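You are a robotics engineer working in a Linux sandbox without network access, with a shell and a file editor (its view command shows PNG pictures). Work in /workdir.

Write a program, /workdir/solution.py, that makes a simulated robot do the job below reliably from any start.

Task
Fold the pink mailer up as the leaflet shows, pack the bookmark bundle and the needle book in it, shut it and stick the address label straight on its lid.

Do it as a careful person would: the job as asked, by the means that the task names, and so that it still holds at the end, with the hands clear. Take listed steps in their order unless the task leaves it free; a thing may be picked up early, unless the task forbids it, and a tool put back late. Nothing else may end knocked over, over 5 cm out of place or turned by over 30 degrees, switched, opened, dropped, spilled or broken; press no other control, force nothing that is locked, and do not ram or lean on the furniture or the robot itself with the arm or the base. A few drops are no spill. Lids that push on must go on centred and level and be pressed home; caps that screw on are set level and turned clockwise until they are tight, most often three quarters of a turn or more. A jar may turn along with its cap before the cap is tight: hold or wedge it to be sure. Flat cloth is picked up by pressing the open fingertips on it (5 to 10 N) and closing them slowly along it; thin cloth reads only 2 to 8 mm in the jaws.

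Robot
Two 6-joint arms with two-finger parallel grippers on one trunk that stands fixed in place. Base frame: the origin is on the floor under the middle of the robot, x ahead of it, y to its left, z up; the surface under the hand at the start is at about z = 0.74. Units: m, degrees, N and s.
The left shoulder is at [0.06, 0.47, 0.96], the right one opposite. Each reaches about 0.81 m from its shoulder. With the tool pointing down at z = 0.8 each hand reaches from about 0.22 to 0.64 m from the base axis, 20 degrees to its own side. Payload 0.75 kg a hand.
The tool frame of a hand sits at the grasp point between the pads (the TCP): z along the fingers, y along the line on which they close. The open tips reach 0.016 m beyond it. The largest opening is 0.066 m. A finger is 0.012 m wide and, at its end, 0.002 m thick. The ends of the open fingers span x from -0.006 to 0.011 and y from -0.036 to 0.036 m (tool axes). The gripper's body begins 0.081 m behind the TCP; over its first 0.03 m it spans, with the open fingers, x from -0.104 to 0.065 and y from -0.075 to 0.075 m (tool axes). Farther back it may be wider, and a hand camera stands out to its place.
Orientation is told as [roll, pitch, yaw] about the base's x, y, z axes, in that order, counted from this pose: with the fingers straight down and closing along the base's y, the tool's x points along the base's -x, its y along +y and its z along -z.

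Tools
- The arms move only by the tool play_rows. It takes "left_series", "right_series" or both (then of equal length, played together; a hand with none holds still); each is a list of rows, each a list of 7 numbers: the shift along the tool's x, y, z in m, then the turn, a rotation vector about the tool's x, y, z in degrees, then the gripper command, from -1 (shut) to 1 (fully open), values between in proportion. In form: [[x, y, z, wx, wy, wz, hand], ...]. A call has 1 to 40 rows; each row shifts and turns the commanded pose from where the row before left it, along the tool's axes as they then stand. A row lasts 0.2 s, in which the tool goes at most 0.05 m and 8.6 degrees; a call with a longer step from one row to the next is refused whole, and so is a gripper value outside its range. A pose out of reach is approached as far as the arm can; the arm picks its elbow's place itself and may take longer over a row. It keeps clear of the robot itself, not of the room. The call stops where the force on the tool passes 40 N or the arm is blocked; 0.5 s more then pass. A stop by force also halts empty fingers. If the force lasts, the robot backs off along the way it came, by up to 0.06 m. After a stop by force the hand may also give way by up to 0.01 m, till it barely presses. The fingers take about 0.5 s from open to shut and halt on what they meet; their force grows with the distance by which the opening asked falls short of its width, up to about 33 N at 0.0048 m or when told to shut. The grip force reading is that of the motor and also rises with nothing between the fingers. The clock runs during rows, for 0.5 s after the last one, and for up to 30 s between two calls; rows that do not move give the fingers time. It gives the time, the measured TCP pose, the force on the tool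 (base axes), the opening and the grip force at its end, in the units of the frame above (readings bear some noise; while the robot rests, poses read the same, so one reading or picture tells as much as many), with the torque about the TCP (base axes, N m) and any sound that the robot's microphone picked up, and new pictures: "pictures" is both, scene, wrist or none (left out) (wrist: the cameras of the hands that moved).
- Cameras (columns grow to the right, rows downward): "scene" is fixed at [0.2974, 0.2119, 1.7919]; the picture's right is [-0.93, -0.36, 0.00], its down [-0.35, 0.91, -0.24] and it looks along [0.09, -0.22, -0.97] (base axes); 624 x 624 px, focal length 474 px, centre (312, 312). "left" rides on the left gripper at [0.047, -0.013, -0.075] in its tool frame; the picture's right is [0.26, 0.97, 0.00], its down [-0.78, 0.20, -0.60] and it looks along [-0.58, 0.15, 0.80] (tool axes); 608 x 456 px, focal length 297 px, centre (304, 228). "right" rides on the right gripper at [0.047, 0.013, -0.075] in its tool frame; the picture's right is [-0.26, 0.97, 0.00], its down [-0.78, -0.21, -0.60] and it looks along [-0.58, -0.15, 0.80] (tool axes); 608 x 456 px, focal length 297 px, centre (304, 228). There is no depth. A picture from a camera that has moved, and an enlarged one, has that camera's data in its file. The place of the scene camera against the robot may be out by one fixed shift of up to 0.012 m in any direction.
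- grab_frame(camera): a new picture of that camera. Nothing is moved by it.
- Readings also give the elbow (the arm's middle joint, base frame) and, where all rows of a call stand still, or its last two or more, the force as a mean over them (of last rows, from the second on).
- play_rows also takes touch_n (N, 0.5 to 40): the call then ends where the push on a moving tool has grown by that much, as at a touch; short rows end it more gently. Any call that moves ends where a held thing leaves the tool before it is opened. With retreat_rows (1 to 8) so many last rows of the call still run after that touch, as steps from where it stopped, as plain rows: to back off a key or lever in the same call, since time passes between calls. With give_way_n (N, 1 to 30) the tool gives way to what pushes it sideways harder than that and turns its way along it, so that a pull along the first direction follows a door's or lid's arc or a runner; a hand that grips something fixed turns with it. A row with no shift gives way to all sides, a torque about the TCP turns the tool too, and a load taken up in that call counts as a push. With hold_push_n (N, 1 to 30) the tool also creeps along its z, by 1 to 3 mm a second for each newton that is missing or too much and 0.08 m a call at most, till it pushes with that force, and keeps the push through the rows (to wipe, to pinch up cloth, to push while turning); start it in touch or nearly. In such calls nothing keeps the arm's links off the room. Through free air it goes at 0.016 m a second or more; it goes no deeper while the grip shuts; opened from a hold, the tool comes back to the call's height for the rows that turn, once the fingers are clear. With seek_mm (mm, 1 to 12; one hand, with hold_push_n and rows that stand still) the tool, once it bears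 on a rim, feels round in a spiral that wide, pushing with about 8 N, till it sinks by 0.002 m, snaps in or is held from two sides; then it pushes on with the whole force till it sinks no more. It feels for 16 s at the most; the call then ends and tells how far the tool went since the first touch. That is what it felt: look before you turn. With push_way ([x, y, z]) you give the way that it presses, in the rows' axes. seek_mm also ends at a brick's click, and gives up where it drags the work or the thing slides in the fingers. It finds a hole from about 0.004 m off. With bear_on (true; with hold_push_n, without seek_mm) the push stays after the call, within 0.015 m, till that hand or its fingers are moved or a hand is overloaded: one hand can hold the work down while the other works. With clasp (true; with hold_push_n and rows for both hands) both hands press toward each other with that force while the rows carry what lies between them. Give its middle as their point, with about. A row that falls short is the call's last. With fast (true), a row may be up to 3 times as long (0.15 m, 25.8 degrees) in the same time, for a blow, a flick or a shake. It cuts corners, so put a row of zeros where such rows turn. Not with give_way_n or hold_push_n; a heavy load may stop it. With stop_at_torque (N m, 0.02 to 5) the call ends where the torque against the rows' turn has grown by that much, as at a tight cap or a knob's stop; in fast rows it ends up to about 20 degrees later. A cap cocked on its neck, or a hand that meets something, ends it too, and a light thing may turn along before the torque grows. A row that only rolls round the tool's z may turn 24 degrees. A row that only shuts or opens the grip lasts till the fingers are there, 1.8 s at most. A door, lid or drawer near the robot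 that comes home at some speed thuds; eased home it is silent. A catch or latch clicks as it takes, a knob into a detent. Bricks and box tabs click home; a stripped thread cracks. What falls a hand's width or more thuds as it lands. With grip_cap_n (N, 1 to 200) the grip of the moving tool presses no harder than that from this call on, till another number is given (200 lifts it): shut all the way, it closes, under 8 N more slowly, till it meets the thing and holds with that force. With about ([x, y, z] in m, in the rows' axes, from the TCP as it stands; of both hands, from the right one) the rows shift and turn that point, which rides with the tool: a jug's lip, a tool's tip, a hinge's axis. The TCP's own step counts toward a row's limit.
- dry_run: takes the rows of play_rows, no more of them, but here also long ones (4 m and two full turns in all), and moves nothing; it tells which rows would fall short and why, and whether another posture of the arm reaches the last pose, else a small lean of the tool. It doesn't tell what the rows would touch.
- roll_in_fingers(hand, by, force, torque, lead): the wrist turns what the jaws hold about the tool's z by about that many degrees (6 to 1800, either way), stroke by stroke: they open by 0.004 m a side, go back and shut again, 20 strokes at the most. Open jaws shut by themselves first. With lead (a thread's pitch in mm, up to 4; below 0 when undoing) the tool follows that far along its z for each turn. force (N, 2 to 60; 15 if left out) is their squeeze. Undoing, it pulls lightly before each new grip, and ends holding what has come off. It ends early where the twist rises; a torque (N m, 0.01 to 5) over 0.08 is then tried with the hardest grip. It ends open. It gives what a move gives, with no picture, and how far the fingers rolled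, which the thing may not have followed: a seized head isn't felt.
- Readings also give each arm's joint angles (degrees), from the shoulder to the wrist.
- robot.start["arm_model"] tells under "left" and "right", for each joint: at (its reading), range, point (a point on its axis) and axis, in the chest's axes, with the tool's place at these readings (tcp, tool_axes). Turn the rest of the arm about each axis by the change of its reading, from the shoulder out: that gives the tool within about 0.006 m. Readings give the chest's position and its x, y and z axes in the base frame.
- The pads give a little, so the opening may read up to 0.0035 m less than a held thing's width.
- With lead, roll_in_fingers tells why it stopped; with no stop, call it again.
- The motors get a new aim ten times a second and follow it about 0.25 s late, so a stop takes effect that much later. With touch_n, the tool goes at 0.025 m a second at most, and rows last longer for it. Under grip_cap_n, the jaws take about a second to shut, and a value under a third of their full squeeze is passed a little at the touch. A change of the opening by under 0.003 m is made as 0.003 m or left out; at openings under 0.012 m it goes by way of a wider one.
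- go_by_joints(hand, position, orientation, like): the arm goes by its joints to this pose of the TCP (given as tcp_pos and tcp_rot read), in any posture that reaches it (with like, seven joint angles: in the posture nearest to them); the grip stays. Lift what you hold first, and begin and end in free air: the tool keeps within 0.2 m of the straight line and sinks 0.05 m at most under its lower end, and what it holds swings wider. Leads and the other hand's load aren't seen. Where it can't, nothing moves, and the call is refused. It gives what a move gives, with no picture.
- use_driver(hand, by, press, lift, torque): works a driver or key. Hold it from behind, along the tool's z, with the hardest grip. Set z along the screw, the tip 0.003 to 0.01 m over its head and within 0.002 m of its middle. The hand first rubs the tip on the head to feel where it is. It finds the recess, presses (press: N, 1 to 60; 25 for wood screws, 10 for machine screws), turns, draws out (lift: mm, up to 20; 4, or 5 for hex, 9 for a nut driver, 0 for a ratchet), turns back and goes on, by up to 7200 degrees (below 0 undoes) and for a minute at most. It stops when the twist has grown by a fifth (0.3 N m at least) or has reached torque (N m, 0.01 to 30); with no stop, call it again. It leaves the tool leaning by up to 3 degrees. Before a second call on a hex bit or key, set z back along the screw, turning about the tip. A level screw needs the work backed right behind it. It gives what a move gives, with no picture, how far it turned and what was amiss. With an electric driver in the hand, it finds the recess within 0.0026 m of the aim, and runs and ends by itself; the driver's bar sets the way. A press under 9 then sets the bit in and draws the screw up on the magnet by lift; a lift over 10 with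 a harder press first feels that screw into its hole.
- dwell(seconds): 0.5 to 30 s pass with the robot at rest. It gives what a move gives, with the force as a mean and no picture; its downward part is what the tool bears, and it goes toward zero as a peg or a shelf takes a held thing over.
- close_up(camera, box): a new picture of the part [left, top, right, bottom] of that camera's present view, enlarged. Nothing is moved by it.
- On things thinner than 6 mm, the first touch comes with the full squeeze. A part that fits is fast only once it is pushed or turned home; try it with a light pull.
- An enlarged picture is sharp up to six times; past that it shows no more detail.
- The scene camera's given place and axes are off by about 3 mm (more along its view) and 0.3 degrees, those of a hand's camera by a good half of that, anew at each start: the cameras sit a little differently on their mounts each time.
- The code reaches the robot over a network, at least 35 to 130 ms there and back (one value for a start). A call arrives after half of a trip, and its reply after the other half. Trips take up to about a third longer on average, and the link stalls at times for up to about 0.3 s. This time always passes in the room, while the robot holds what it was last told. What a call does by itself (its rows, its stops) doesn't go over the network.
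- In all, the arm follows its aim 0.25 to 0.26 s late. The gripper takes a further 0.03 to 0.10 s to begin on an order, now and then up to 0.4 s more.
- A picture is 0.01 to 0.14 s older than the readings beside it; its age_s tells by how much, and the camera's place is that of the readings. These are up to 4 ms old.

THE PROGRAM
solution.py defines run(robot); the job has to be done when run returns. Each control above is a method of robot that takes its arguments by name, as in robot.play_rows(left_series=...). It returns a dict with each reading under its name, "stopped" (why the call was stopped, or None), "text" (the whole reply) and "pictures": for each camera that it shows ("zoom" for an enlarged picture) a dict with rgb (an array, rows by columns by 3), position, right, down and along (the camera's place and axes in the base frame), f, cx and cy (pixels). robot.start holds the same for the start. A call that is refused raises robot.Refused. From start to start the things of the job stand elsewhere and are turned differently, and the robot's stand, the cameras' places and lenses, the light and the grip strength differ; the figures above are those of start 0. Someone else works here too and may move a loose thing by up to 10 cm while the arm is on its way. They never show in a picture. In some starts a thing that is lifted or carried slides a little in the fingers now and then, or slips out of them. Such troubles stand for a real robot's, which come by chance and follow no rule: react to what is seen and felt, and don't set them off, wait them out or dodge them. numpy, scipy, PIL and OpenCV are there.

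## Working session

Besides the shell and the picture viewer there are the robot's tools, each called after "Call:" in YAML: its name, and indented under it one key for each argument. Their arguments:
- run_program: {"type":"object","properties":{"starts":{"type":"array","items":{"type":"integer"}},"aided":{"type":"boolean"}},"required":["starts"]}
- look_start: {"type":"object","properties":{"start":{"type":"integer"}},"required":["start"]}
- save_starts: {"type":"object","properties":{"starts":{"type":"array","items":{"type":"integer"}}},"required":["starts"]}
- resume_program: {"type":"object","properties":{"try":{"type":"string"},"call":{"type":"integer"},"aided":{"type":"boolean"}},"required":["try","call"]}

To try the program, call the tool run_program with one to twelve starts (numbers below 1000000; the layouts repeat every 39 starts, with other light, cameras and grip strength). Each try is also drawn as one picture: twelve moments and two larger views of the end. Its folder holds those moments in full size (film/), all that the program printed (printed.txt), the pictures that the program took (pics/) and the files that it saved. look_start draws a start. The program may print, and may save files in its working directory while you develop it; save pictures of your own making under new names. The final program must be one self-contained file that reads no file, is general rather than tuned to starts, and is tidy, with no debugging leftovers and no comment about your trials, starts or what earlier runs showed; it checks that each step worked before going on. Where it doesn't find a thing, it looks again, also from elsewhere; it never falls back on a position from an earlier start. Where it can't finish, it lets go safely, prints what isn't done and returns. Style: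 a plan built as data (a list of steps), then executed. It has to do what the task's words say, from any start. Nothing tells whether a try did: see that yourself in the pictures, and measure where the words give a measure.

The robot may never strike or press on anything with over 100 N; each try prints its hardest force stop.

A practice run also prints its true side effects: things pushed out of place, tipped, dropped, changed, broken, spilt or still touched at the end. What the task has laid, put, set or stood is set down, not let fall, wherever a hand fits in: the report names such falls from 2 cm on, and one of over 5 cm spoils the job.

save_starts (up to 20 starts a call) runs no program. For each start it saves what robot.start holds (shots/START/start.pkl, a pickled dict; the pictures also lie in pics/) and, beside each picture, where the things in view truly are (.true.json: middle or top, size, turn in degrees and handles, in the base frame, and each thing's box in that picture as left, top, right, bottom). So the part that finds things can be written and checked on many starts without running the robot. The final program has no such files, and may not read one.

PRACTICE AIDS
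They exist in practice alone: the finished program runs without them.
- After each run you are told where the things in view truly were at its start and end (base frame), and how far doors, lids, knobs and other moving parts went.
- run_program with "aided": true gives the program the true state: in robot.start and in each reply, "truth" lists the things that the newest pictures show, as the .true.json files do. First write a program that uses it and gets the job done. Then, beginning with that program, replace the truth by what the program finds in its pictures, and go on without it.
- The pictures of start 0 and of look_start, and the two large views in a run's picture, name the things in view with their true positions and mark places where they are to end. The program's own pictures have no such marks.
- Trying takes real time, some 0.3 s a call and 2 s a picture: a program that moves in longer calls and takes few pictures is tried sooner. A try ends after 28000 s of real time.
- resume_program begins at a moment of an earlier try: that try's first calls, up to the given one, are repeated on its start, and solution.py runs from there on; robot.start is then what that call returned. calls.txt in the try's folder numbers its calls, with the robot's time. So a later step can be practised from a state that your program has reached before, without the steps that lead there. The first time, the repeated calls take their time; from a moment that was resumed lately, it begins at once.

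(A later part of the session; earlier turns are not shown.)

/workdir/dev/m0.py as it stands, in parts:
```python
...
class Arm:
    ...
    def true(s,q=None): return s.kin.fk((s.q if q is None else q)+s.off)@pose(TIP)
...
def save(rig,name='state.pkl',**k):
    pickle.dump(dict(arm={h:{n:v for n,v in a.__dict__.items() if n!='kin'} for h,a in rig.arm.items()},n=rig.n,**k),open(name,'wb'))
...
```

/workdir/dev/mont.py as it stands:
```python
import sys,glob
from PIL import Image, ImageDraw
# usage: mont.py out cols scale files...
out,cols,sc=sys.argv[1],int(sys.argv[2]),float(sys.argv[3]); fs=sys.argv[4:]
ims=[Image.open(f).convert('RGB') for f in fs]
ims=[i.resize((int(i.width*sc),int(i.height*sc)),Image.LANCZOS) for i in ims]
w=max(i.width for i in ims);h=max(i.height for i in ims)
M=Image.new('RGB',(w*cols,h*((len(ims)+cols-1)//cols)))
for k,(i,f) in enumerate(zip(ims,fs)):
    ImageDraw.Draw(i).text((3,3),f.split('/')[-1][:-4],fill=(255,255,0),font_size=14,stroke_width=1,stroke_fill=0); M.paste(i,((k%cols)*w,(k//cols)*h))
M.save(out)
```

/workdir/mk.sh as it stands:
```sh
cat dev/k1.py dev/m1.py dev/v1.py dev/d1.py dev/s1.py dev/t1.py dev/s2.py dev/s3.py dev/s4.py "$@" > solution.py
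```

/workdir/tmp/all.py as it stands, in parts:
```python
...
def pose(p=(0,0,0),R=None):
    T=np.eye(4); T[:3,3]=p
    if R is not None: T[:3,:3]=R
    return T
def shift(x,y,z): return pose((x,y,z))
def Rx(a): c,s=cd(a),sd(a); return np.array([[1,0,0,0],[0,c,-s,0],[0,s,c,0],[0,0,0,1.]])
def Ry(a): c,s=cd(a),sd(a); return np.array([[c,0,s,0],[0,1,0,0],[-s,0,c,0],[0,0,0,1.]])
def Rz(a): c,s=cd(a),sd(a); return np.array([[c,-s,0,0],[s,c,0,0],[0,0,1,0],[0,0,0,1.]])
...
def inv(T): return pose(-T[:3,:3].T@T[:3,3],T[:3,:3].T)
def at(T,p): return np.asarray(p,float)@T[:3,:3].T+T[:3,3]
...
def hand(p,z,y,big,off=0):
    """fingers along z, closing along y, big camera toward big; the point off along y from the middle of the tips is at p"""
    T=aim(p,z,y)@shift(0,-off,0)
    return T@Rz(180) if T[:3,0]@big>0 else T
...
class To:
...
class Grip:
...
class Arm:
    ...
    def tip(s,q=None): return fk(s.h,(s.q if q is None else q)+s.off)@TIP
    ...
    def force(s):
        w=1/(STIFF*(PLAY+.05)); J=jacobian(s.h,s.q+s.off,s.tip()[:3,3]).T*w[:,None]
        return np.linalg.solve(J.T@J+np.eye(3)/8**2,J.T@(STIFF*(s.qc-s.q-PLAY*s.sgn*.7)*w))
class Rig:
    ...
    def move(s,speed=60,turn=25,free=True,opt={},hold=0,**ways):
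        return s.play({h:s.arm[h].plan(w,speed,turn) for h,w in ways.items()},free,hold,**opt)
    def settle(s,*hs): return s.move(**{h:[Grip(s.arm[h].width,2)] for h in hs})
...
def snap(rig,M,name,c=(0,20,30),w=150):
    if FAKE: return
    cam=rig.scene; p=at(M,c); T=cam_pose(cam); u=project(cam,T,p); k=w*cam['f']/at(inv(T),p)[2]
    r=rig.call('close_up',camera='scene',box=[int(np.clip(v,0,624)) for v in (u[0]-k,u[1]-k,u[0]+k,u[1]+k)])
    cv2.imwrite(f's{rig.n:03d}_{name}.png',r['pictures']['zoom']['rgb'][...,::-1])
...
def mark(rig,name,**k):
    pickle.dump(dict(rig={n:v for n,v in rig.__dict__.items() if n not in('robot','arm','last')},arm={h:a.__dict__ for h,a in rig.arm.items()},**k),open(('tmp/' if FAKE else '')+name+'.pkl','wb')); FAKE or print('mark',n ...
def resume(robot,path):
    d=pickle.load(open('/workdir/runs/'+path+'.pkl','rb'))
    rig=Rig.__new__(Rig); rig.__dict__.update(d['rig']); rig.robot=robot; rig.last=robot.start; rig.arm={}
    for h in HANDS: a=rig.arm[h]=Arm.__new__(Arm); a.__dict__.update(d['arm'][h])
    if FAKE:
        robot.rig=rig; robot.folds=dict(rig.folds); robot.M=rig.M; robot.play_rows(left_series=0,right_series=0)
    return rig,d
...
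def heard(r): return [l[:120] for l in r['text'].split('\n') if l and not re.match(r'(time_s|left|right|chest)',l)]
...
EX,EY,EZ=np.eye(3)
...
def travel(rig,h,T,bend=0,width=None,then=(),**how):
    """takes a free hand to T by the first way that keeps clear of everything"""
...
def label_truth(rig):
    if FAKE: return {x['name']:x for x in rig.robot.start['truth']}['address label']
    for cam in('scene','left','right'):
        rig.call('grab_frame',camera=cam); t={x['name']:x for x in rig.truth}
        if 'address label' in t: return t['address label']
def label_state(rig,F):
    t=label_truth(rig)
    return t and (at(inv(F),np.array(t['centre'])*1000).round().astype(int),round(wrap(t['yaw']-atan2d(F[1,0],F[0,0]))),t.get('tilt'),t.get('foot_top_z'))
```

```bash
cd /workdir; for r in 063 064 065 066; do echo == $r; cat runs/${r}_start24/printed.txt | cut -c1-200 | head -30; done; cat dev/e31.py dev/e32.py
```

```text
== 063
== 064
open (array([0, 0, 0]), 0, 0, [0.815, 0.816]) 33.6 [-0.6  0.2 -0.3] []
shut (array([-1,  0,  6]), 0, 0, [0.815, 0.827]) 0.3 [-1.5  1.6  7.6] []
z10 (array([-1,  0,  7]), 0, 0, [0.815, 0.829]) 0.3 [-1.8  0.1 -1.1] []
z20 (array([ 1, -1,  8]), 1, 0, [0.815, 0.831]) 0.3 [ 0.2 -3.4 -9.8] []
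z32 (array([ 4,  3, 16]), 3, 5, [0.821, 0.84]) 0.3 [  4.   -1.9 -12.4] []
z55 (array([ 9, -3, 30]), 5, 14, [0.83, 0.86]) 1.4 [  9.9   0.8 -15.4] []
mark peeled 547
== 065
shut (array([0, 0, 7]), 0, 0, [0.815, 0.828]) 0.3 [ -1. -20.   8.] [-4.  3. -4.] []
mark pinch 528
y-8 (array([ 1, -2,  7]), 1, 0, [0.815, 0.829]) 0.3 [  0. -22.   8.] [ 11. -22.   5.] []
y-14 (array([ 1, -5,  7]), 3, 0, [0.815, 0.829]) 0.3 [  3. -25.   8.] [  9. -24.   8.] []
y-20 (array([  3, -10,   7]), 4, 0, [0.815, 0.828]) 0.3 [  5. -30.   8.] [  6. -24.   9.] []
y0 (array([  3, -10,   7]), 4, 0, [0.815, 0.829]) 0.3 [  2. -28.   8.] [-16.  23. -12.] []
y8 (array([ 0, -8,  7]), 3, 0, [0.815, 0.83]) 0.3 [ -1. -26.   8.] [-14.  27.  -7.] []
y16 (array([-3, -4, 10]), 1, 1, [0.817, 0.833]) 0.3 [ -6. -23.  10.] [-16.  34.  -6.] []
y26 (array([-6,  2, 13]), 0, 3, [0.819, 0.836]) 0.3 [ -9. -15.  14.] [-13.  34. -10.] []
y38 (array([-8, 14, 15]), 0, 5, [0.821, 0.839]) 0.3 [-11.  -3.  17.] [-14.  38. -12.] []
y52 (array([-9, 26, 16]), 0, 5, [0.821, 0.84]) 0.3 [-12.   9.  18.] [-11.  37. -12.] []
y70 (array([-9, 45, 18]), 0, 7, [0.823, 0.843]) 0.3 [-12.  28.  20.] [-13.  38. -11.] []
mark peeled 555
== 066
t35_12 (array([0, 0, 7]), 0, 0, [0.815, 0.829]) 0.3 [ -1. -20.   8.] [-2. -0. -2.] []
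t50_12 (array([0, 0, 9]), 0, 0, [0.815, 0.833]) 0.3 [ -1. -18.  11.] [-1. -1. -5.] []
Traceback (most recent call last):
  File "solution.py", line 653, in run
    rig.move(right=[To(P(t,d),-F*P(t,d)[:3,2])],speed=10,free=False,hold=5); s=S('t%d_%d'%(t,d),t>40)
    ~~~~~~~~^^^^^^^^^^^^^^^^^^^^^^^^^^^^^^^^^^^^^^^^^^^^^^^^^^^^^^^^^^^^^^^
  File "solution.py", line 183, in move
    return s.play({h:s.arm[h].plan(w,speed,turn) for h,w in ways.items()},free,hold,**opt)
                     ~~~~~~~~~~~~~^^^^^^^^^^^^^^
  File "solution.py", line 128, in plan
    if dt<.02/n: raise OutOfReach(f'the {s.h} wrist cannot follow to {w.T[:3,3].round()}')
                 ^^^^^^^^^^^^^^^^^^^^^^^^^^^^^^^^^^^^^^^^^^^^^^^^^^^^^^^^^^^^^^^^^^^^^^^^^
<run_path>.OutOfReach: the right wrist cannot follow to [ 413. -271.  826.]
def run(robot):
    rig,_=resume(robot,'062_start24/shut'); rig.held={}; h='right'
    L=shift(429,-276,815)@Rz(-107)
    for i,(p,z,big) in enumerate([((0,0,60),(0,.3,-1),EY),((100,-40,15),(-1,.3,-.45),EZ),((60,-60,20),(-.6,.6,-.5),EZ)]):
        T=L@hand(p,z,np.cross(z,big),-np.array(big) if i==0 else big)
        try: travel(rig,h,T,0,66)
        except OutOfReach as e: print(e); continue
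        rig.settle(h); peek(rig,h,at(L,(0,-10,0)),75,'lab%d'%i)
    snap(rig,L,'lab',(0,0,0),70)
def run(robot):
    rig,_=resume(robot,'062_start24/shut'); rig.held={}; h='right'; a=rig.arm[h]; rig.things.pop('feeder')
    L=shift(429,-276,815.3)@Rz(-107); pitch=35; T=label_grip(L,pitch,0,1); by=lambda y,z:L@shift(0,y,z)@inv(L)@T
    _,bend=ease(rig,h,[by(-35,0),T]); travel(rig,h,by(-35,60),bend,34,[by(-30,0)]); rig.settle(h); rig.move(right=[T],speed=30); rig.settle(h)
    def S(n,pic=True):
        s=label_state(rig,L); print(n,s,round(a.opening,1),at(inv(L),a.tip()[:3,3]).round(),(L[:3,:3].T@a.force()).round(),heard(rig.last)); pic and snap(rig,L,n,(0,-10,10),70); return s
    rig.held={h:1}; rig.move(right=[Grip(0,5)],free=False); S('shut',0); mark(rig,'pinch')
    for y,z in((-8,6),(-14,6),(-20,6)):
        rig.move(right=[by(y,z)],speed=10,free=False,hold=5); s=S('y%d'%y,y==-20)
    for y,z in((0,6),(8,14),(16,18),(26,20),(38,22),(52,24),(70,26),(90,30)):
        rig.move(right=[by(y,z)],speed=10,free=False,hold=5); s=S('y%d'%y,y>20)
        if s[2]>6: break
    peek(rig,h,a.tip()[:3,3],70,'w'); mark(rig,'peeled')
```

```bash
cd /workdir; ls runs/063_start24 runs/064_start24 runs/065_start24 | grep png; python3 dev/mont.py tmp/m.png 3 0.7 runs/063_start24/s*.png runs/064_start24/s*z32*.png runs/064_start24/s*z55*.png
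```

```text
film.png
s525_lab0.png
s529_lab1.png
s533_lab2.png
s534_lab.png
film.png
s528_open.png
s531_shut.png
s533_w.png
s536_z10.png
s539_z20.png
s542_z32.png
s545_z55.png
s547_w.png
film.png
s535_y-20.png
s544_y26.png
s547_y38.png
s550_y52.png
s553_y70.png
s555_w.png
```

View /workdir/tmp/m.png

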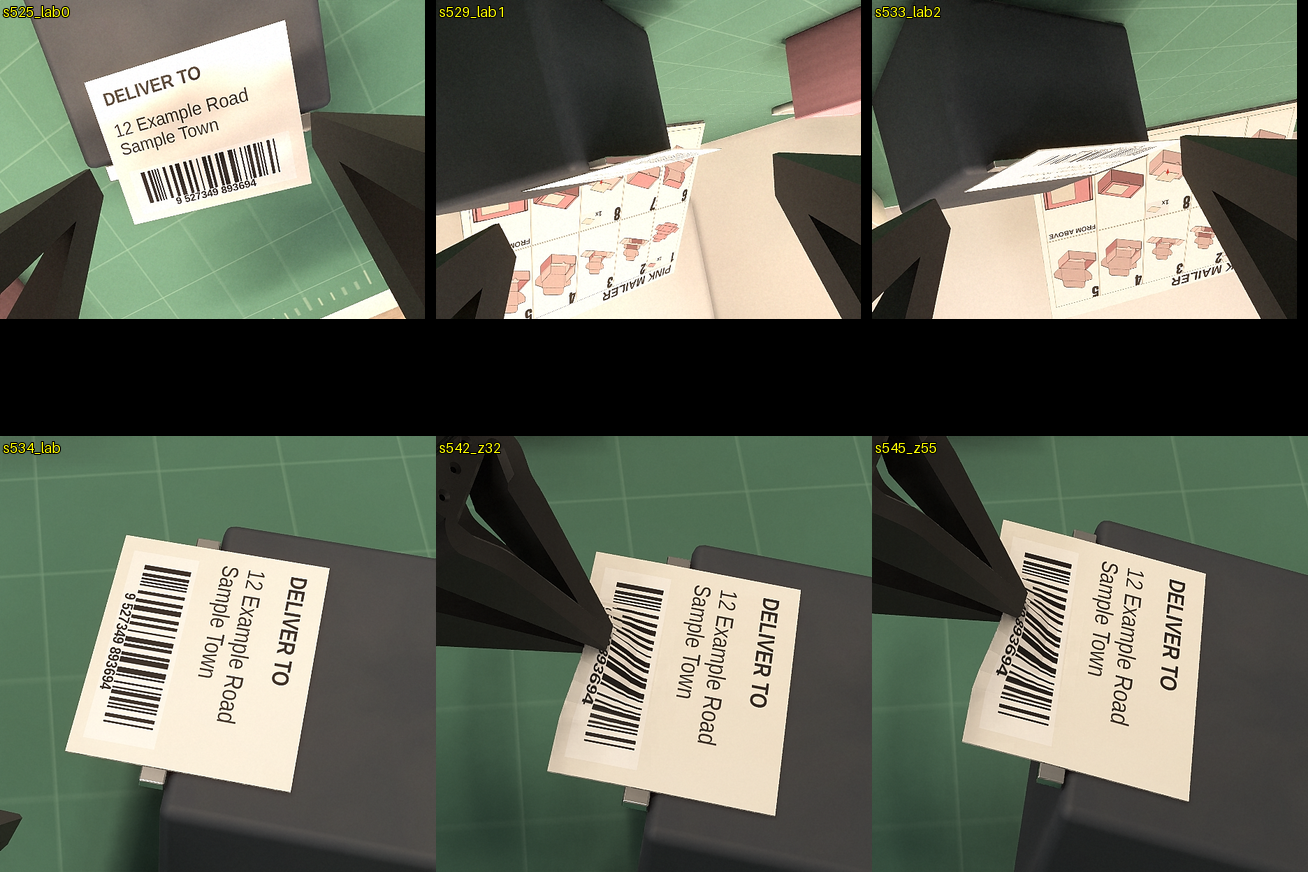

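```bash
cd /workdir; python3 dev/mont.py tmp/m.png 3 0.7 runs/067_start24/s531*.png runs/067_start24/s540*.png runs/067_start24/s543*.png runs/065_start24/s535*.png runs/065_start24/s553*.png runs/064_start24/s547_w.png; python3 - <<'E'
import json,glob
d=json.load(open('shots/24/pics/000_scene.true.json'))
d=d if isinstance(d,list) else d.get('things',d)
print([t['name'] for t in d if not t['name'].startswith('pink mailer ')])
E
tail -5 runs/067_start24/calls.txt | cut -c1-300
```

```text
['pink mailer', 'bookmark bundle', 'needle book', 'address label', 'white order tray']
549 864.0 s play_rows
550 864.0 s grab_frame
551 864.1 s close_up
552 864.2 s grab_frame
553 864.3 s close_up
```

View /workdir/tmp/m.png

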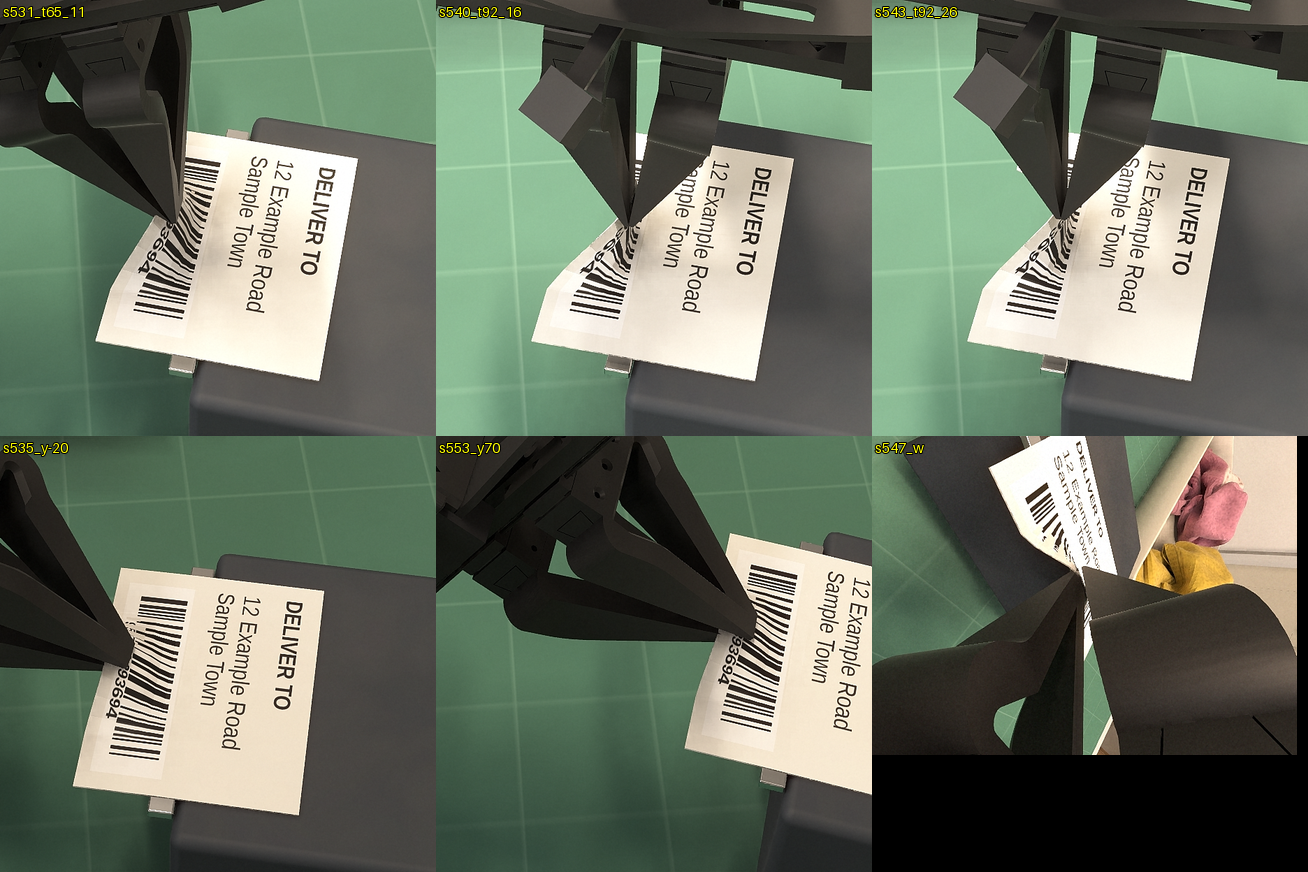

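View /workdir/tmp/leaf.png

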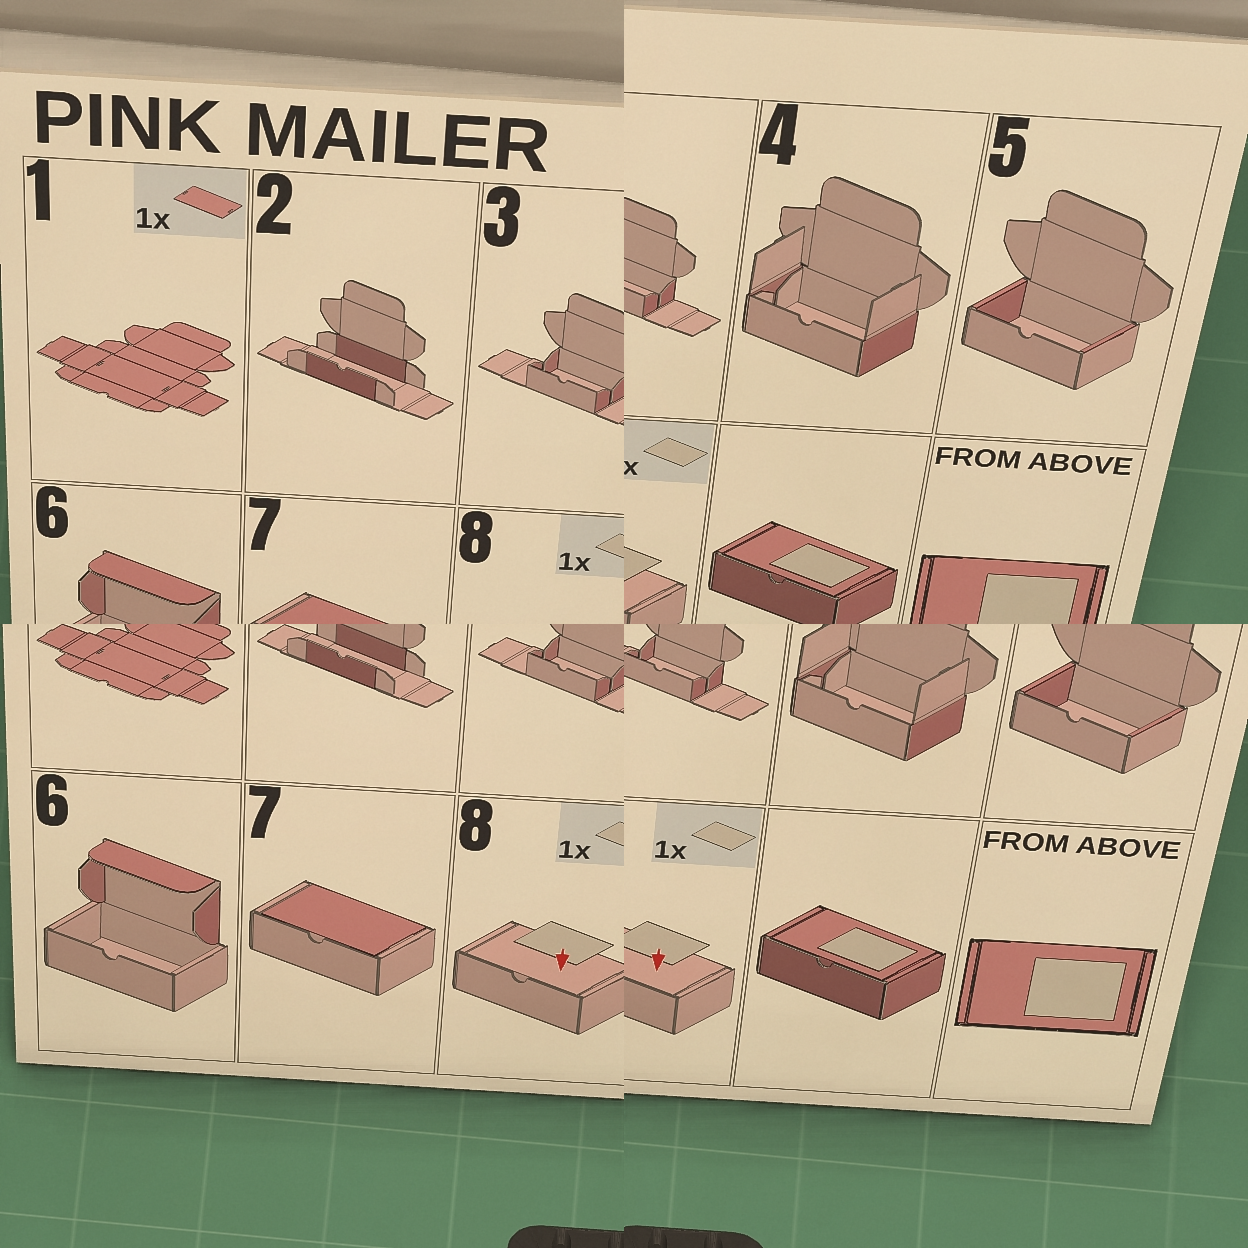

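```bash
cd /workdir; python3 - <<'E'
import json,cv2,numpy as np
tiles=[]
for s in [0,1,3,5,10,24,26,13,17,20,33,38]:
    d=json.load(open(f'shots/{s}/pics/000_scene.true.json')); d=d if isinstance(d,list) else d.get('things',d)
    t=[t for t in d if t['name']=='address label']
    im=cv2.imread(f'shots/{s}/pics/000_scene.png')
    if not t or 'box' not in t[0]: continue
    b=t[0]['box']; cx,cy=(b[0]+b[2])//2,(b[1]+b[3])//2; w=int(max(b[2]-b[0],b[3]-b[1])*1.5)
    im=cv2.copyMakeBorder(im,300,300,300,300,0); c=im[cy+300-w:cy+300+w,cx+300-w:cx+300+w]
    c=(255*(cv2.resize(c,(300,300),interpolation=cv2.INTER_CUBIC)/255.)**.6).astype('u1'); tiles.append(c)
tiles=tiles[:8]
cv2.imwrite('tmp/m.png',np.vstack([np.hstack(tiles[:4]),np.hstack(tiles[4:8])]))
E
```

```text
(no output)
```

View /workdir/tmp/m.png

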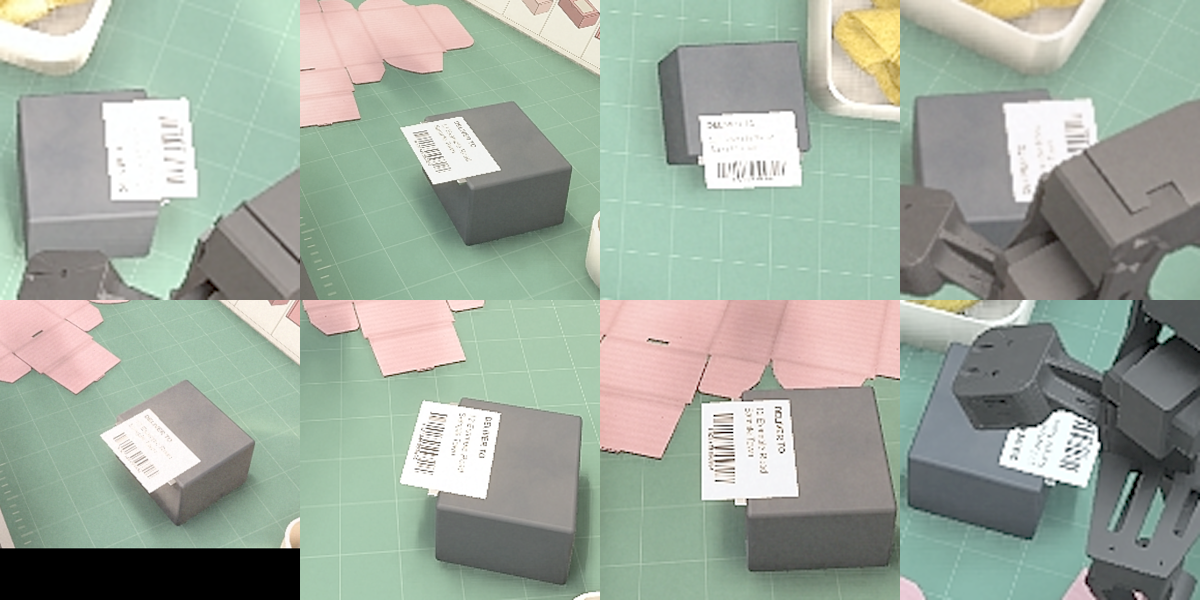

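```bash
cd /workdir; cat dev/fake.py; cat fk.sh last.sh; cat > dev/e34.py <<'E'
def run(robot):
    rig,_=resume(robot,'062_start24/shut'); rig.held={}; h='right'; a=rig.arm[h]; rig.things.pop('feeder')
    def where():
        t=label_truth(rig); return pose(np.array(t['centre'])*1000+[0,0,.3])@Rz(t['yaw'])
    def S(n,pic=False):
        s=label_state(rig,L); print(n,*s,round(a.opening,1),at(inv(L),a.tip()[:3,3]).round(),(L[:3,:3].T@a.force()).round(),heard(rig.last) or ''); pic and snap(rig,L,n,(0,-10,10),70); return s
    def trial(name,X,pitch,moves,depth=13):
        T=L@shift(X,-11.5,0)@Rx(-pitch)@hand((0,depth-23.5,0),EY,EZ,-EX); by=lambda D:L@D@inv(L)@T
        travel(rig,h,by(shift(0,-35,30)),1,34,[by(shift(0,-30,-4))]); rig.settle(h); rig.move(right=[by(shift(0,0,-3))],speed=30); rig.held={h:1}; rig.move(right=[To(T,None,0),Grip(0,5)],free=False); S(name)
        for i,D in enumerate(moves):
            rig.move(right=[by(D)],speed=20,free=False,hold=3); s=S(name+str(i),i==len(moves)-1)
            if np.linalg.norm(a.force())<5 and s[3][0]>.822 and s[2]<3: print('OFF'); mark(rig,'off'); return True
        rig.move(right=[T,Grip(34),by(shift(0,-35,-4))],free=False); rig.held={}; S('left')
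    piv=lambda R,X=0:shift(X,-11.5,0)@R@shift(-X,11.5,0)
    L=where()
    if trial('corner',-30,30,[shift(0,0,12),shift(0,0,22),shift(0,0,32)]): return
    L=where()
    if trial('down',0,30,[shift(0,0,-12),shift(0,0,-24),shift(0,-10,-30)]): return
    L=where()
    if trial('twist',0,30,[piv(Ry(15)),piv(Ry(30)),shift(0,0,12)@piv(Ry(30)),shift(0,0,24)@piv(Ry(-20))]): return
    L=where()
    if trial('flat',0,10,[shift(0,-8,0),shift(0,-12,10),shift(0,-16,20),shift(0,-20,30)],16): return
E
sh mk.sh dev/e34.py; sh fk.sh 24 | tail -20
```

```text
"""offline stand-in: python3 dev/fake.py START [-v] (runs solution.py; checks reach, joints, clearances)"""
import sys,json,glob,pickle,numpy as np
G={}; exec(open('solution.py').read(),G); exec(open('dev/geo.py').read(),G); globals().update({k:v for k,v in G.items() if k[0]!='_'})
def truth_of(n):
    t={}
    for f in glob.glob(f'shots/{n%39}/pics/*.true.json'):
        d=json.load(open(f)); t.update({x['name']:x for x in (d if isinstance(d,list) else d['things'])})
    return list(t.values())
class Fake:
    def __init__(s,n,verbose=True):
        s.start=pickle.load(open(f'shots/{n%39}/start.pkl','rb')); s.start['truth']=truth_of(n); s.things=things_of(s.start['truth'])
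        s.r=dict(s.start); s.rows=0; s.folds={}; s.M=None; s.verbose=verbose; s.log=[]
    def watch(s,rig,steps):
        s.rig=rig; o=[]; worst={}; new=dict(getattr(rig,'folds',{})); M=getattr(rig,'M',None); n=len(next(iter(steps.values())))
        for i in sorted(set(list(range(0,n,2))+[n-1])):
            t=(i+1)/n; st={h:((steps[h][i][0],steps[h][i][1]) if h in steps else (rig.arm[h].qd,rig.arm[h].width)) for h in HANDS}
            st={h:(q+rig.arm[h].off,w if w>0 or not hasattr(rig,'held') else rig.held.get(h,0)) for h,(q,w) in st.items()}
            f={k:s.folds.get(k,0)*(1-t)+v*t for k,v in new.items()}
            for k,d in clearances(st,between(s.M,M,t) if s.M is not None else M,f,s.things).items(): worst[k]=min(worst.get(k,99),d)
        s.folds=new; s.M=M; s.rows+=n
        for h,p in steps.items():
            Q=np.array([x[0] for x in p]); m=np.abs(Q[:,4]).min(); o.append(h[0]+(f' SING{m:.0f}' if m<12 else '')+(str(Q[-1].round().astype(int)) if '-q' in sys.argv else ''))
        lim=lambda k:-4.6 if 'tip' in k[0] and not k[1].startswith('r.') else -1.9 if 'fing' in k[0] and not k[1].startswith('r.') else 15 if k[1]=='robot' or k[1].startswith('r.') else 5
        bad={k:d for k,d in worst.items() if d<lim(k)}; tag=getattr(rig,'tag','') or 'line%d'%next(f.lineno for f in __import__('inspect').stack() if f.function not in('watch','play','move','settle','together'))
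        s.log.append((tag,bad))
        if s.verbose and (bad or '-v' in sys.argv or 'SING' in ''.join(o)): print('  ',tag,n,*o,*[f'{a}/{b}:{d:.0f}' for (a,b),d in bad.items()])
    def play_rows(s,**k):
        for h in HANDS:
            if h+'_series' in k:
                a=s.rig.arm[h]; T=fk(h,a.qd); sg=-1 if h=='left' else 1
                s.r[h+'_tcp_pos']=T[:3,3]/1000; s.r[h+'_tcp_rot']=Rotation.from_matrix(T[:3,:3]@DOWN).as_euler('xyz',degrees=True)
                s.r[h+'_joint angles']=np.insert(a.qd*[sg,1,1,sg,1,sg],2,0); s.r[h+'_opening']=max(a.width,getattr(s.rig,'held',{}).get(h,0))/1000
        return dict(s.r,text='',stopped=None)
    def dwell(s,**k): return dict(s.r,text='',stopped=None)
G['FAKE']=True
if __name__=='__main__':
    G['print']=(lambda *a,**k:print(*a) if len(a)>1 and isinstance(a[1],str) and a[1] in HANDS else None) if '-p' in sys.argv else lambda *a,**k:print(*a) if isinstance(a[0],str) and a[0]=='tight way' else None
    f=Fake(int(sys.argv[1])); G['run'](f); print('rows',f.rows)
python3 dev/fake.py "$@" 2>&1 | sed -E 's/ [lr]\.(fing|tip)[+-]\/[LR] (front ear|back ear|inner|top|outer):-?[0-9]+//g' | grep -E '/|SING|rows|Error|Reach|tight|\['
cd /workdir/runs; cd $(ls -d [0-9]* | tail -1); pwd
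   shut 6 r r.tip+/feeder:-6
   shut 9 r r.tip+/feeder:-6
   shut 6 r r.tip+/feeder:-6
   shut 7 r r.tip-/feeder:-7 r.tip+/feeder:-10 r.fing+/feeder:-2
   shut 7 r r.tip-/feeder:-16 r.fing-/feeder:-7 r.tip+/feeder:-14 r.fing+/feeder:-4
   shut 6 r r.tip-/feeder:-12 r.fing-/feeder:-4 r.tip+/feeder:-11
   shut 9 r r.tip-/feeder:-9 r.tip+/feeder:-7
   shut 6 r r.tip+/feeder:-6
   shut 10 r r.tip+/feeder:-6
   shut 8 r r.wrist/robot:-11 r.fore/robot:-10
   shut 2 r r.wrist/robot:-9 r.fore/robot:-10
   shut 6 r r.tip+/feeder:-13 r.wrist/robot:-5 r.fore/robot:-5
   shut 6 r r.fing+/feeder:-3
   shut 5 r r.wrist/robot:12 r.fore/robot:11
   shut 6 r r.wrist/robot:8 r.fore/robot:8
   shut 6 r r.wrist/robot:4 r.fore/robot:7
   shut 6 r r.wrist/robot:2 r.fore/robot:13
   shut 10 r r.tip+/feeder:-13 r.wrist/robot:-14 r.fore/robot:-13
rows 225
```

```bash
cd /workdir; sed -i "s/trial('flat',0,10,/trial('flat',0,21,/" dev/e34.py; sh mk.sh dev/e34.py; sh fk.sh 24 | grep robot
```

```text
   shut 6 r r.wrist/robot:8
   shut 2 r r.wrist/robot:8
   shut 6 r r.tip+/feeder:-10 r.wrist/robot:10
   shut 10 r r.tip+/feeder:-10 r.wrist/robot:7
```

Call:
resume_program:
  try: "062_start24"
  call: 521
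  aided: true

```text
start 24: the program ran to its end; ended at 891 s after 66 calls; force stops 0; side effects: none; picture: runs/068_start24/film.png
truly, at the start (base frame, m): pink mailer middle [0.38, 0.101, 0.741], turned -79.0 degrees; bookmark bundle middle [0.538, 0.422, 0.753], turned -84.0 degrees; pink mailer inside top [0.384, 0.102, 0.743], turned -79.0 degrees; needle book middle [0.433, 0.414, 0.753], turned -90.0 degrees; address label middle [0.429, -0.276, 0.815], turned -107.0 degrees; pink mailer right front ear middle [0.322, -0.022, 0.741], turned to -0.0 degrees (shut 90.0, open 0.0); pink mailer right outer wall middle [0.402, -0.017, 0.741], turned to -0.0 degrees (shut 90.0, open 0.0); pink mailer front wall middle [0.301, 0.086, 0.741], turned to 0.0 degrees (shut 90.0, open 0.0); pink mailer right wall top middle [0.409, -0.05, 0.741], turned to -0.0 degrees (shut 90.0, open 0.0); pink mailer right inner wall middle [0.414, -0.081, 0.741], turned to -0.0 degrees (shut 90.0, open 0.0); white order tray middle [0.483, 0.418, 0.746], turned -86.0 degrees; pink mailer left lid wing middle [0.519, 0.23, 0.741], turned to 0.0 degrees (shut 90.0, open 0.0); pink mailer left back ear middle [0.437, 0.224, 0.741], turned to 0.0 degrees (shut 90.0, open 0.0); pink mailer left inner wall middle [0.345, 0.283, 0.741], turned to -0.0 degrees (shut 90.0, open 0.0); pink mailer right back ear middle [0.479, 0.008, 0.741], turned to 0.0 degrees (shut 90.0, open 0.0); pink mailer left wall top middle [0.351, 0.252, 0.741], turned to -0.0 degrees (shut 90.0, open 0.0)
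truly, at the end (base frame, m): address label middle [0.38, -0.26, 0.74], turned -107.0 degrees; pink mailer right wall top middle [0.364, -0.07, 0.8], turned to 91.4 degrees (shut 90.0, open 0.0); pink mailer right outer wall middle [0.364, -0.073, 0.771], turned to 89.5 degrees (shut 90.0, open 0.0); pink mailer right front ear middle [0.335, -0.07, 0.77], turned to 89.4 degrees (shut 90.0, open 0.0); pink mailer right inner wall middle [0.364, -0.066, 0.772], turned to 87.9 degrees (shut 90.0, open 0.0); pink mailer right lid wing middle [0.366, -0.057, 0.777], turned to 102.1 degrees (shut 90.0, open 0.0); label feeder middle [0.474, -0.29, 0.777], turned -107.0 degrees; pink mailer lid middle [0.365, 0.018, 0.798], turned to 91.5 degrees (shut 90.0, open 0.0); pink mailer tuck flap middle [0.316, 0.018, 0.77], turned to 88.1 degrees (shut 90.0, open 0.0); pink mailer front wall middle [0.313, 0.018, 0.771], turned to 89.3 degrees (shut 90.0, open 0.0); pink mailer back wall middle [0.416, 0.017, 0.771], turned to 91.2 degrees (shut 90.0, open 0.0); white order tray middle [0.482, 0.418, 0.746], turned -86.0 degrees; pink mailer left inner wall middle [0.366, 0.101, 0.772], turned to 86.6 degrees (shut 90.0, open 0.0); pink mailer left wall top middle [0.366, 0.105, 0.8], turned to 92.7 degrees (shut 90.0, open 0.0); pink mailer left outer wall middle [0.366, 0.109, 0.771], turned to 89.5 degrees (shut 90.0, open 0.0); yellow t-shirt middle [0.6, -0.529, 0.78], its own corners (two of the hem, then the upper outer ends) [[0.587, -0.56, 0.751], [0.597, -0.502, 0.747], [0.571, -0.444, 0.746], [0.654, -0.58, 0.746]], the middle of its top edge [0.604, -0.487, 0.791], 17% lying open
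truly, parts that move: pink mailer right front ear turns from 90 (shut) to 0 (open) degrees: -0 at the start, -0 to 89.4 on the way, 89.4 at the end; pink mailer right outer wall turns from 90 (shut) to 0 (open) degrees: -0 at the start, -0 to 89.5 on the way, 89.5 at the end; pink mailer front wall turns from 90 (shut) to 0 (open) degrees: 0 at the start, 0 to 89.3 on the way, 89.3 at the end; pink mailer right wall top turns from 90 (shut) to 0 (open) degrees: -0 at the start, -0 to 91.4 on the way, 91.4 at the end; pink mailer right inner wall turns from 90 (shut) to 0 (open) degrees: -0 at the start, -0 to 87.9 on the way, 87.9 at the end; pink mailer left lid wing turns from 90 (shut) to 0 (open) degrees: 0 at the start, 0 to 0 on the way, 0 at the end; pink mailer left back ear turns from 90 (shut) to 0 (open) degrees: 0 at the start, 0 to 0 on the way, 0 at the end; pink mailer left inner wall turns from 90 (shut) to 0 (open) degrees: -0 at the start, -0 to 86.6 on the way, 86.6 at the end
et the robot's body; short by 0.001 m and 5.0 degrees)"]
twist0 [0 0 0] 0 180 [0.74, 0.741] 0.0 [ -1. -44.  44.] [-209.  184.  -38.] ['the right wrist leant on something, up to 11 N']
562 ["right hand out of reach, approached as far as the arm can: row 1 (row 1: the arm would meet the robot's body; short by 0.001 m and 5.0 degrees)"]
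twist1 [0 0 0] 0 180 [0.74, 0.741] 0.0 [ -2. -44.  44.] [-317.  263.  -13.] ['the right wrist leant on something, up to 11 N']
twist2 [0 0 0] 0 180 [0.74, 0.741] 0.0 [ -9. -45.  48.] [-314.  257.   -1.] ['the right wrist leant on something, up to 10 N']
twist3 [0 0 0] 0 180 [0.74, 0.741] 0.0 [-21. -43.  60.] [-95.  98. -80.] 
569 ["right hand out of reach, approached as far as the arm can: row 9 (row 9: the arm would meet the robot's body; short by 0.013 m and 0.0 degrees)"]
left [0 0 0] 0 180 [0.74, 0.741] 33.9 [ -5. -39.  41.] [-140.   76.  -35.] ['the right wrist leant on something, up to 8 N']
572 ["right hand out of reach, approached as far as the arm can: row 4 (row 4: the arm would meet the robot's body; short by 0.016 m and 0.0 degrees)"]
573 ["right hand out of reach, approached as far as the arm can: row 1 (row 1: the arm would meet the robot's body; short by 0.019 m and 8.0 degrees)"]
574 ["right hand out of reach, approached as far as the arm can: row 1 (row 1: the arm would meet the robot's body; short by 0.017 m and 8.0 degrees)"]
575 ["right hand out of reach, approached as far as the arm can: row 1 (row 1: the arm would meet the robot's body; short by 0.02 m and 8.0 degrees)"]
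flat [0 0 0] 0 180 [0.74, 0.741] 0.0 [-18. -33.  68.] [-139.  120.  -28.] ['the right wrist leant on something, up to 5 N']
577 ["right hand out of reach, approached as far as the arm can: row 1 (row 1: the arm would meet the robot's body; short by 0.004 m and 0.0 degrees)"]
flat0 [0 0 0] 0 180 [0.74, 0.741] 0.0 [-18. -33.  68.] [-126.   99.  -28.] ['the right wrist leant on something, up to 5 N']
flat1 [0 0 0] 0 180 [0.74, 0.741] 0.0 [-30. -44.  75.] [-123.   98.  -31.] ['the right wrist leant on something, up to 6 N']
flat2 [0 0 0] 0 180 [0.74, 0.741] 0.0 [-36. -49.  84.] [-119.   93.  -33.] 
flat3 [0 0 0] 0 180 [0.74, 0.741] 0.0 [-41. -52.  92.] [-114.   85.  -35.] 
586 ["right hand out of reach, approached as far as the arm can: row 8 (row 8: the arm would meet the robot's body; short by 0.005 m and 0.0 degrees)"]
left [0 0 0] 0 180 [0.74, 0.741] 33.9 [-30. -38.  70.] [-83.  32. -30.] ['the right wrist leant on something, up to 9 N']
```

```bash
cd /workdir; head -14 runs/068_start24/printed.txt | cut -c1-160; ls runs/068_start24/*.png; python3 dev/mont.py tmp/m.png 2 0.8 runs/068_start24/s*corner*.png runs/068_start24/s*down*.png
```

```text
corner [0 0 6] 0 0 [0.815, 0.827] 0.0 [-29. -19.   6.] [ 1. -3.  1.] 
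corner0 [-1 -3 12] 1 14 [0.815, 0.838] 0.0 [-30. -22.  17.] [ 1. -0.  1.] 
corner1 [-1 -3 16] 1 25 [0.815, 0.848] 0.0 [-30. -21.  26.] [ 1. -0.  1.] 
corner2 [-1 -6 21] -1 34 [0.815, 0.858] 0.0 [-30. -21.  36.] [ 4. -3.  2.] 
left [-1 -7  0] 1 1 [0.814, 0.816] 33.9 [-32. -55.   2.] [ 2. -3.  2.] 
down [0 0 5] 0 1 [0.814, 0.827] 0.3 [  1. -19.   7.] [ 1. -3. -2.] 
down0 [0 0 1] 0 1 [0.814, 0.817] 4.2 [  1. -21.  -1.] [-7.  9. -8.] 
STOP 545 stopped in row 6 (right hand): the held thing left the tool; the commanded pose 
down1 [  0 -18 -41] -2 108 [0.74, 0.807] 0.0 [  1. -21. -20.] [-2.  3. -3.] 
down2 [  0 -24 -44] -1 120 [0.74, 0.801] 0.0 [  1. -30. -27.] [-0.  0. -2.] 
left [ -1 -45 -75] -1 180 [0.74, 0.741] 33.9 [  1. -56.  -1.] [-2.  1.  1.] 
555 ["right hand out of reach, approached as far as the arm can: row 3 (row 3: the arm would meet the robot's body; short by 0.013 m and 0.0 degrees)"]
556 ["right hand out of reach, approached as far as the arm can: row 1 (row 1: the arm would meet the robot's body; short by 0.031 m and 0.0 degrees)"]
557 ["right hand out of reach, approached as far as the arm can: row 1 (row 1: the arm would meet the robot's body; short by 0.029 m and 0.0 degrees)"]
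runs/068_start24/film.png
runs/068_start24/s534_corner2.png
runs/068_start24/s551_down2.png
runs/068_start24/s568_twist3.png
runs/068_start24/s585_flat3.png
```

View /workdir/tmp/m.png

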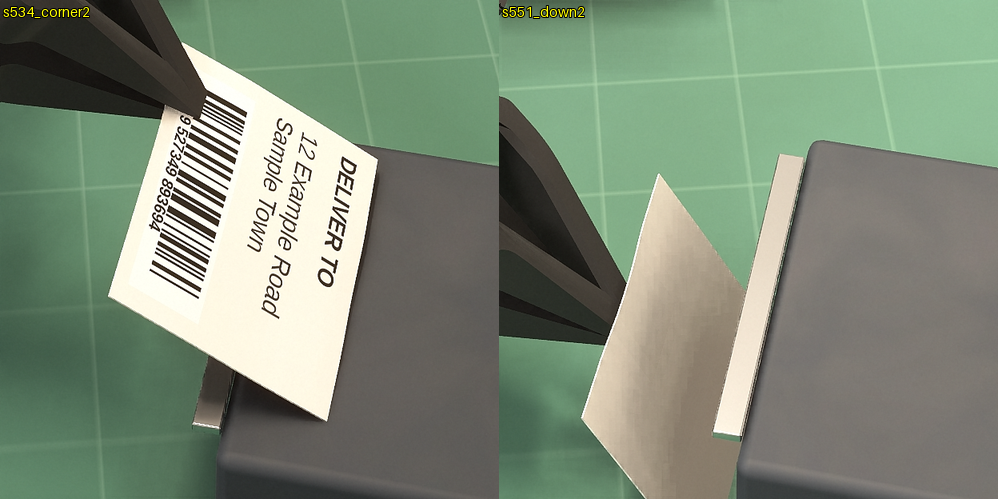

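```bash
cd /workdir; ls runs/068_start24/film; python3 - <<'E'
from PIL import Image
im=Image.open('runs/062_start24/film.png'); print(im.size)
w,h=im.size; im.crop((0,int(h*.58),w,h)).save('tmp/m.png')
E
```

```text
00_826s.png
01_838s.png
02_844s.png
03_847s.png
04_859s.png
05_864s.png
06_869s.png
07_871s.png
08_878s.png
09_883s.png
10_888s.png
11_891s.png
(1280, 1000)
```

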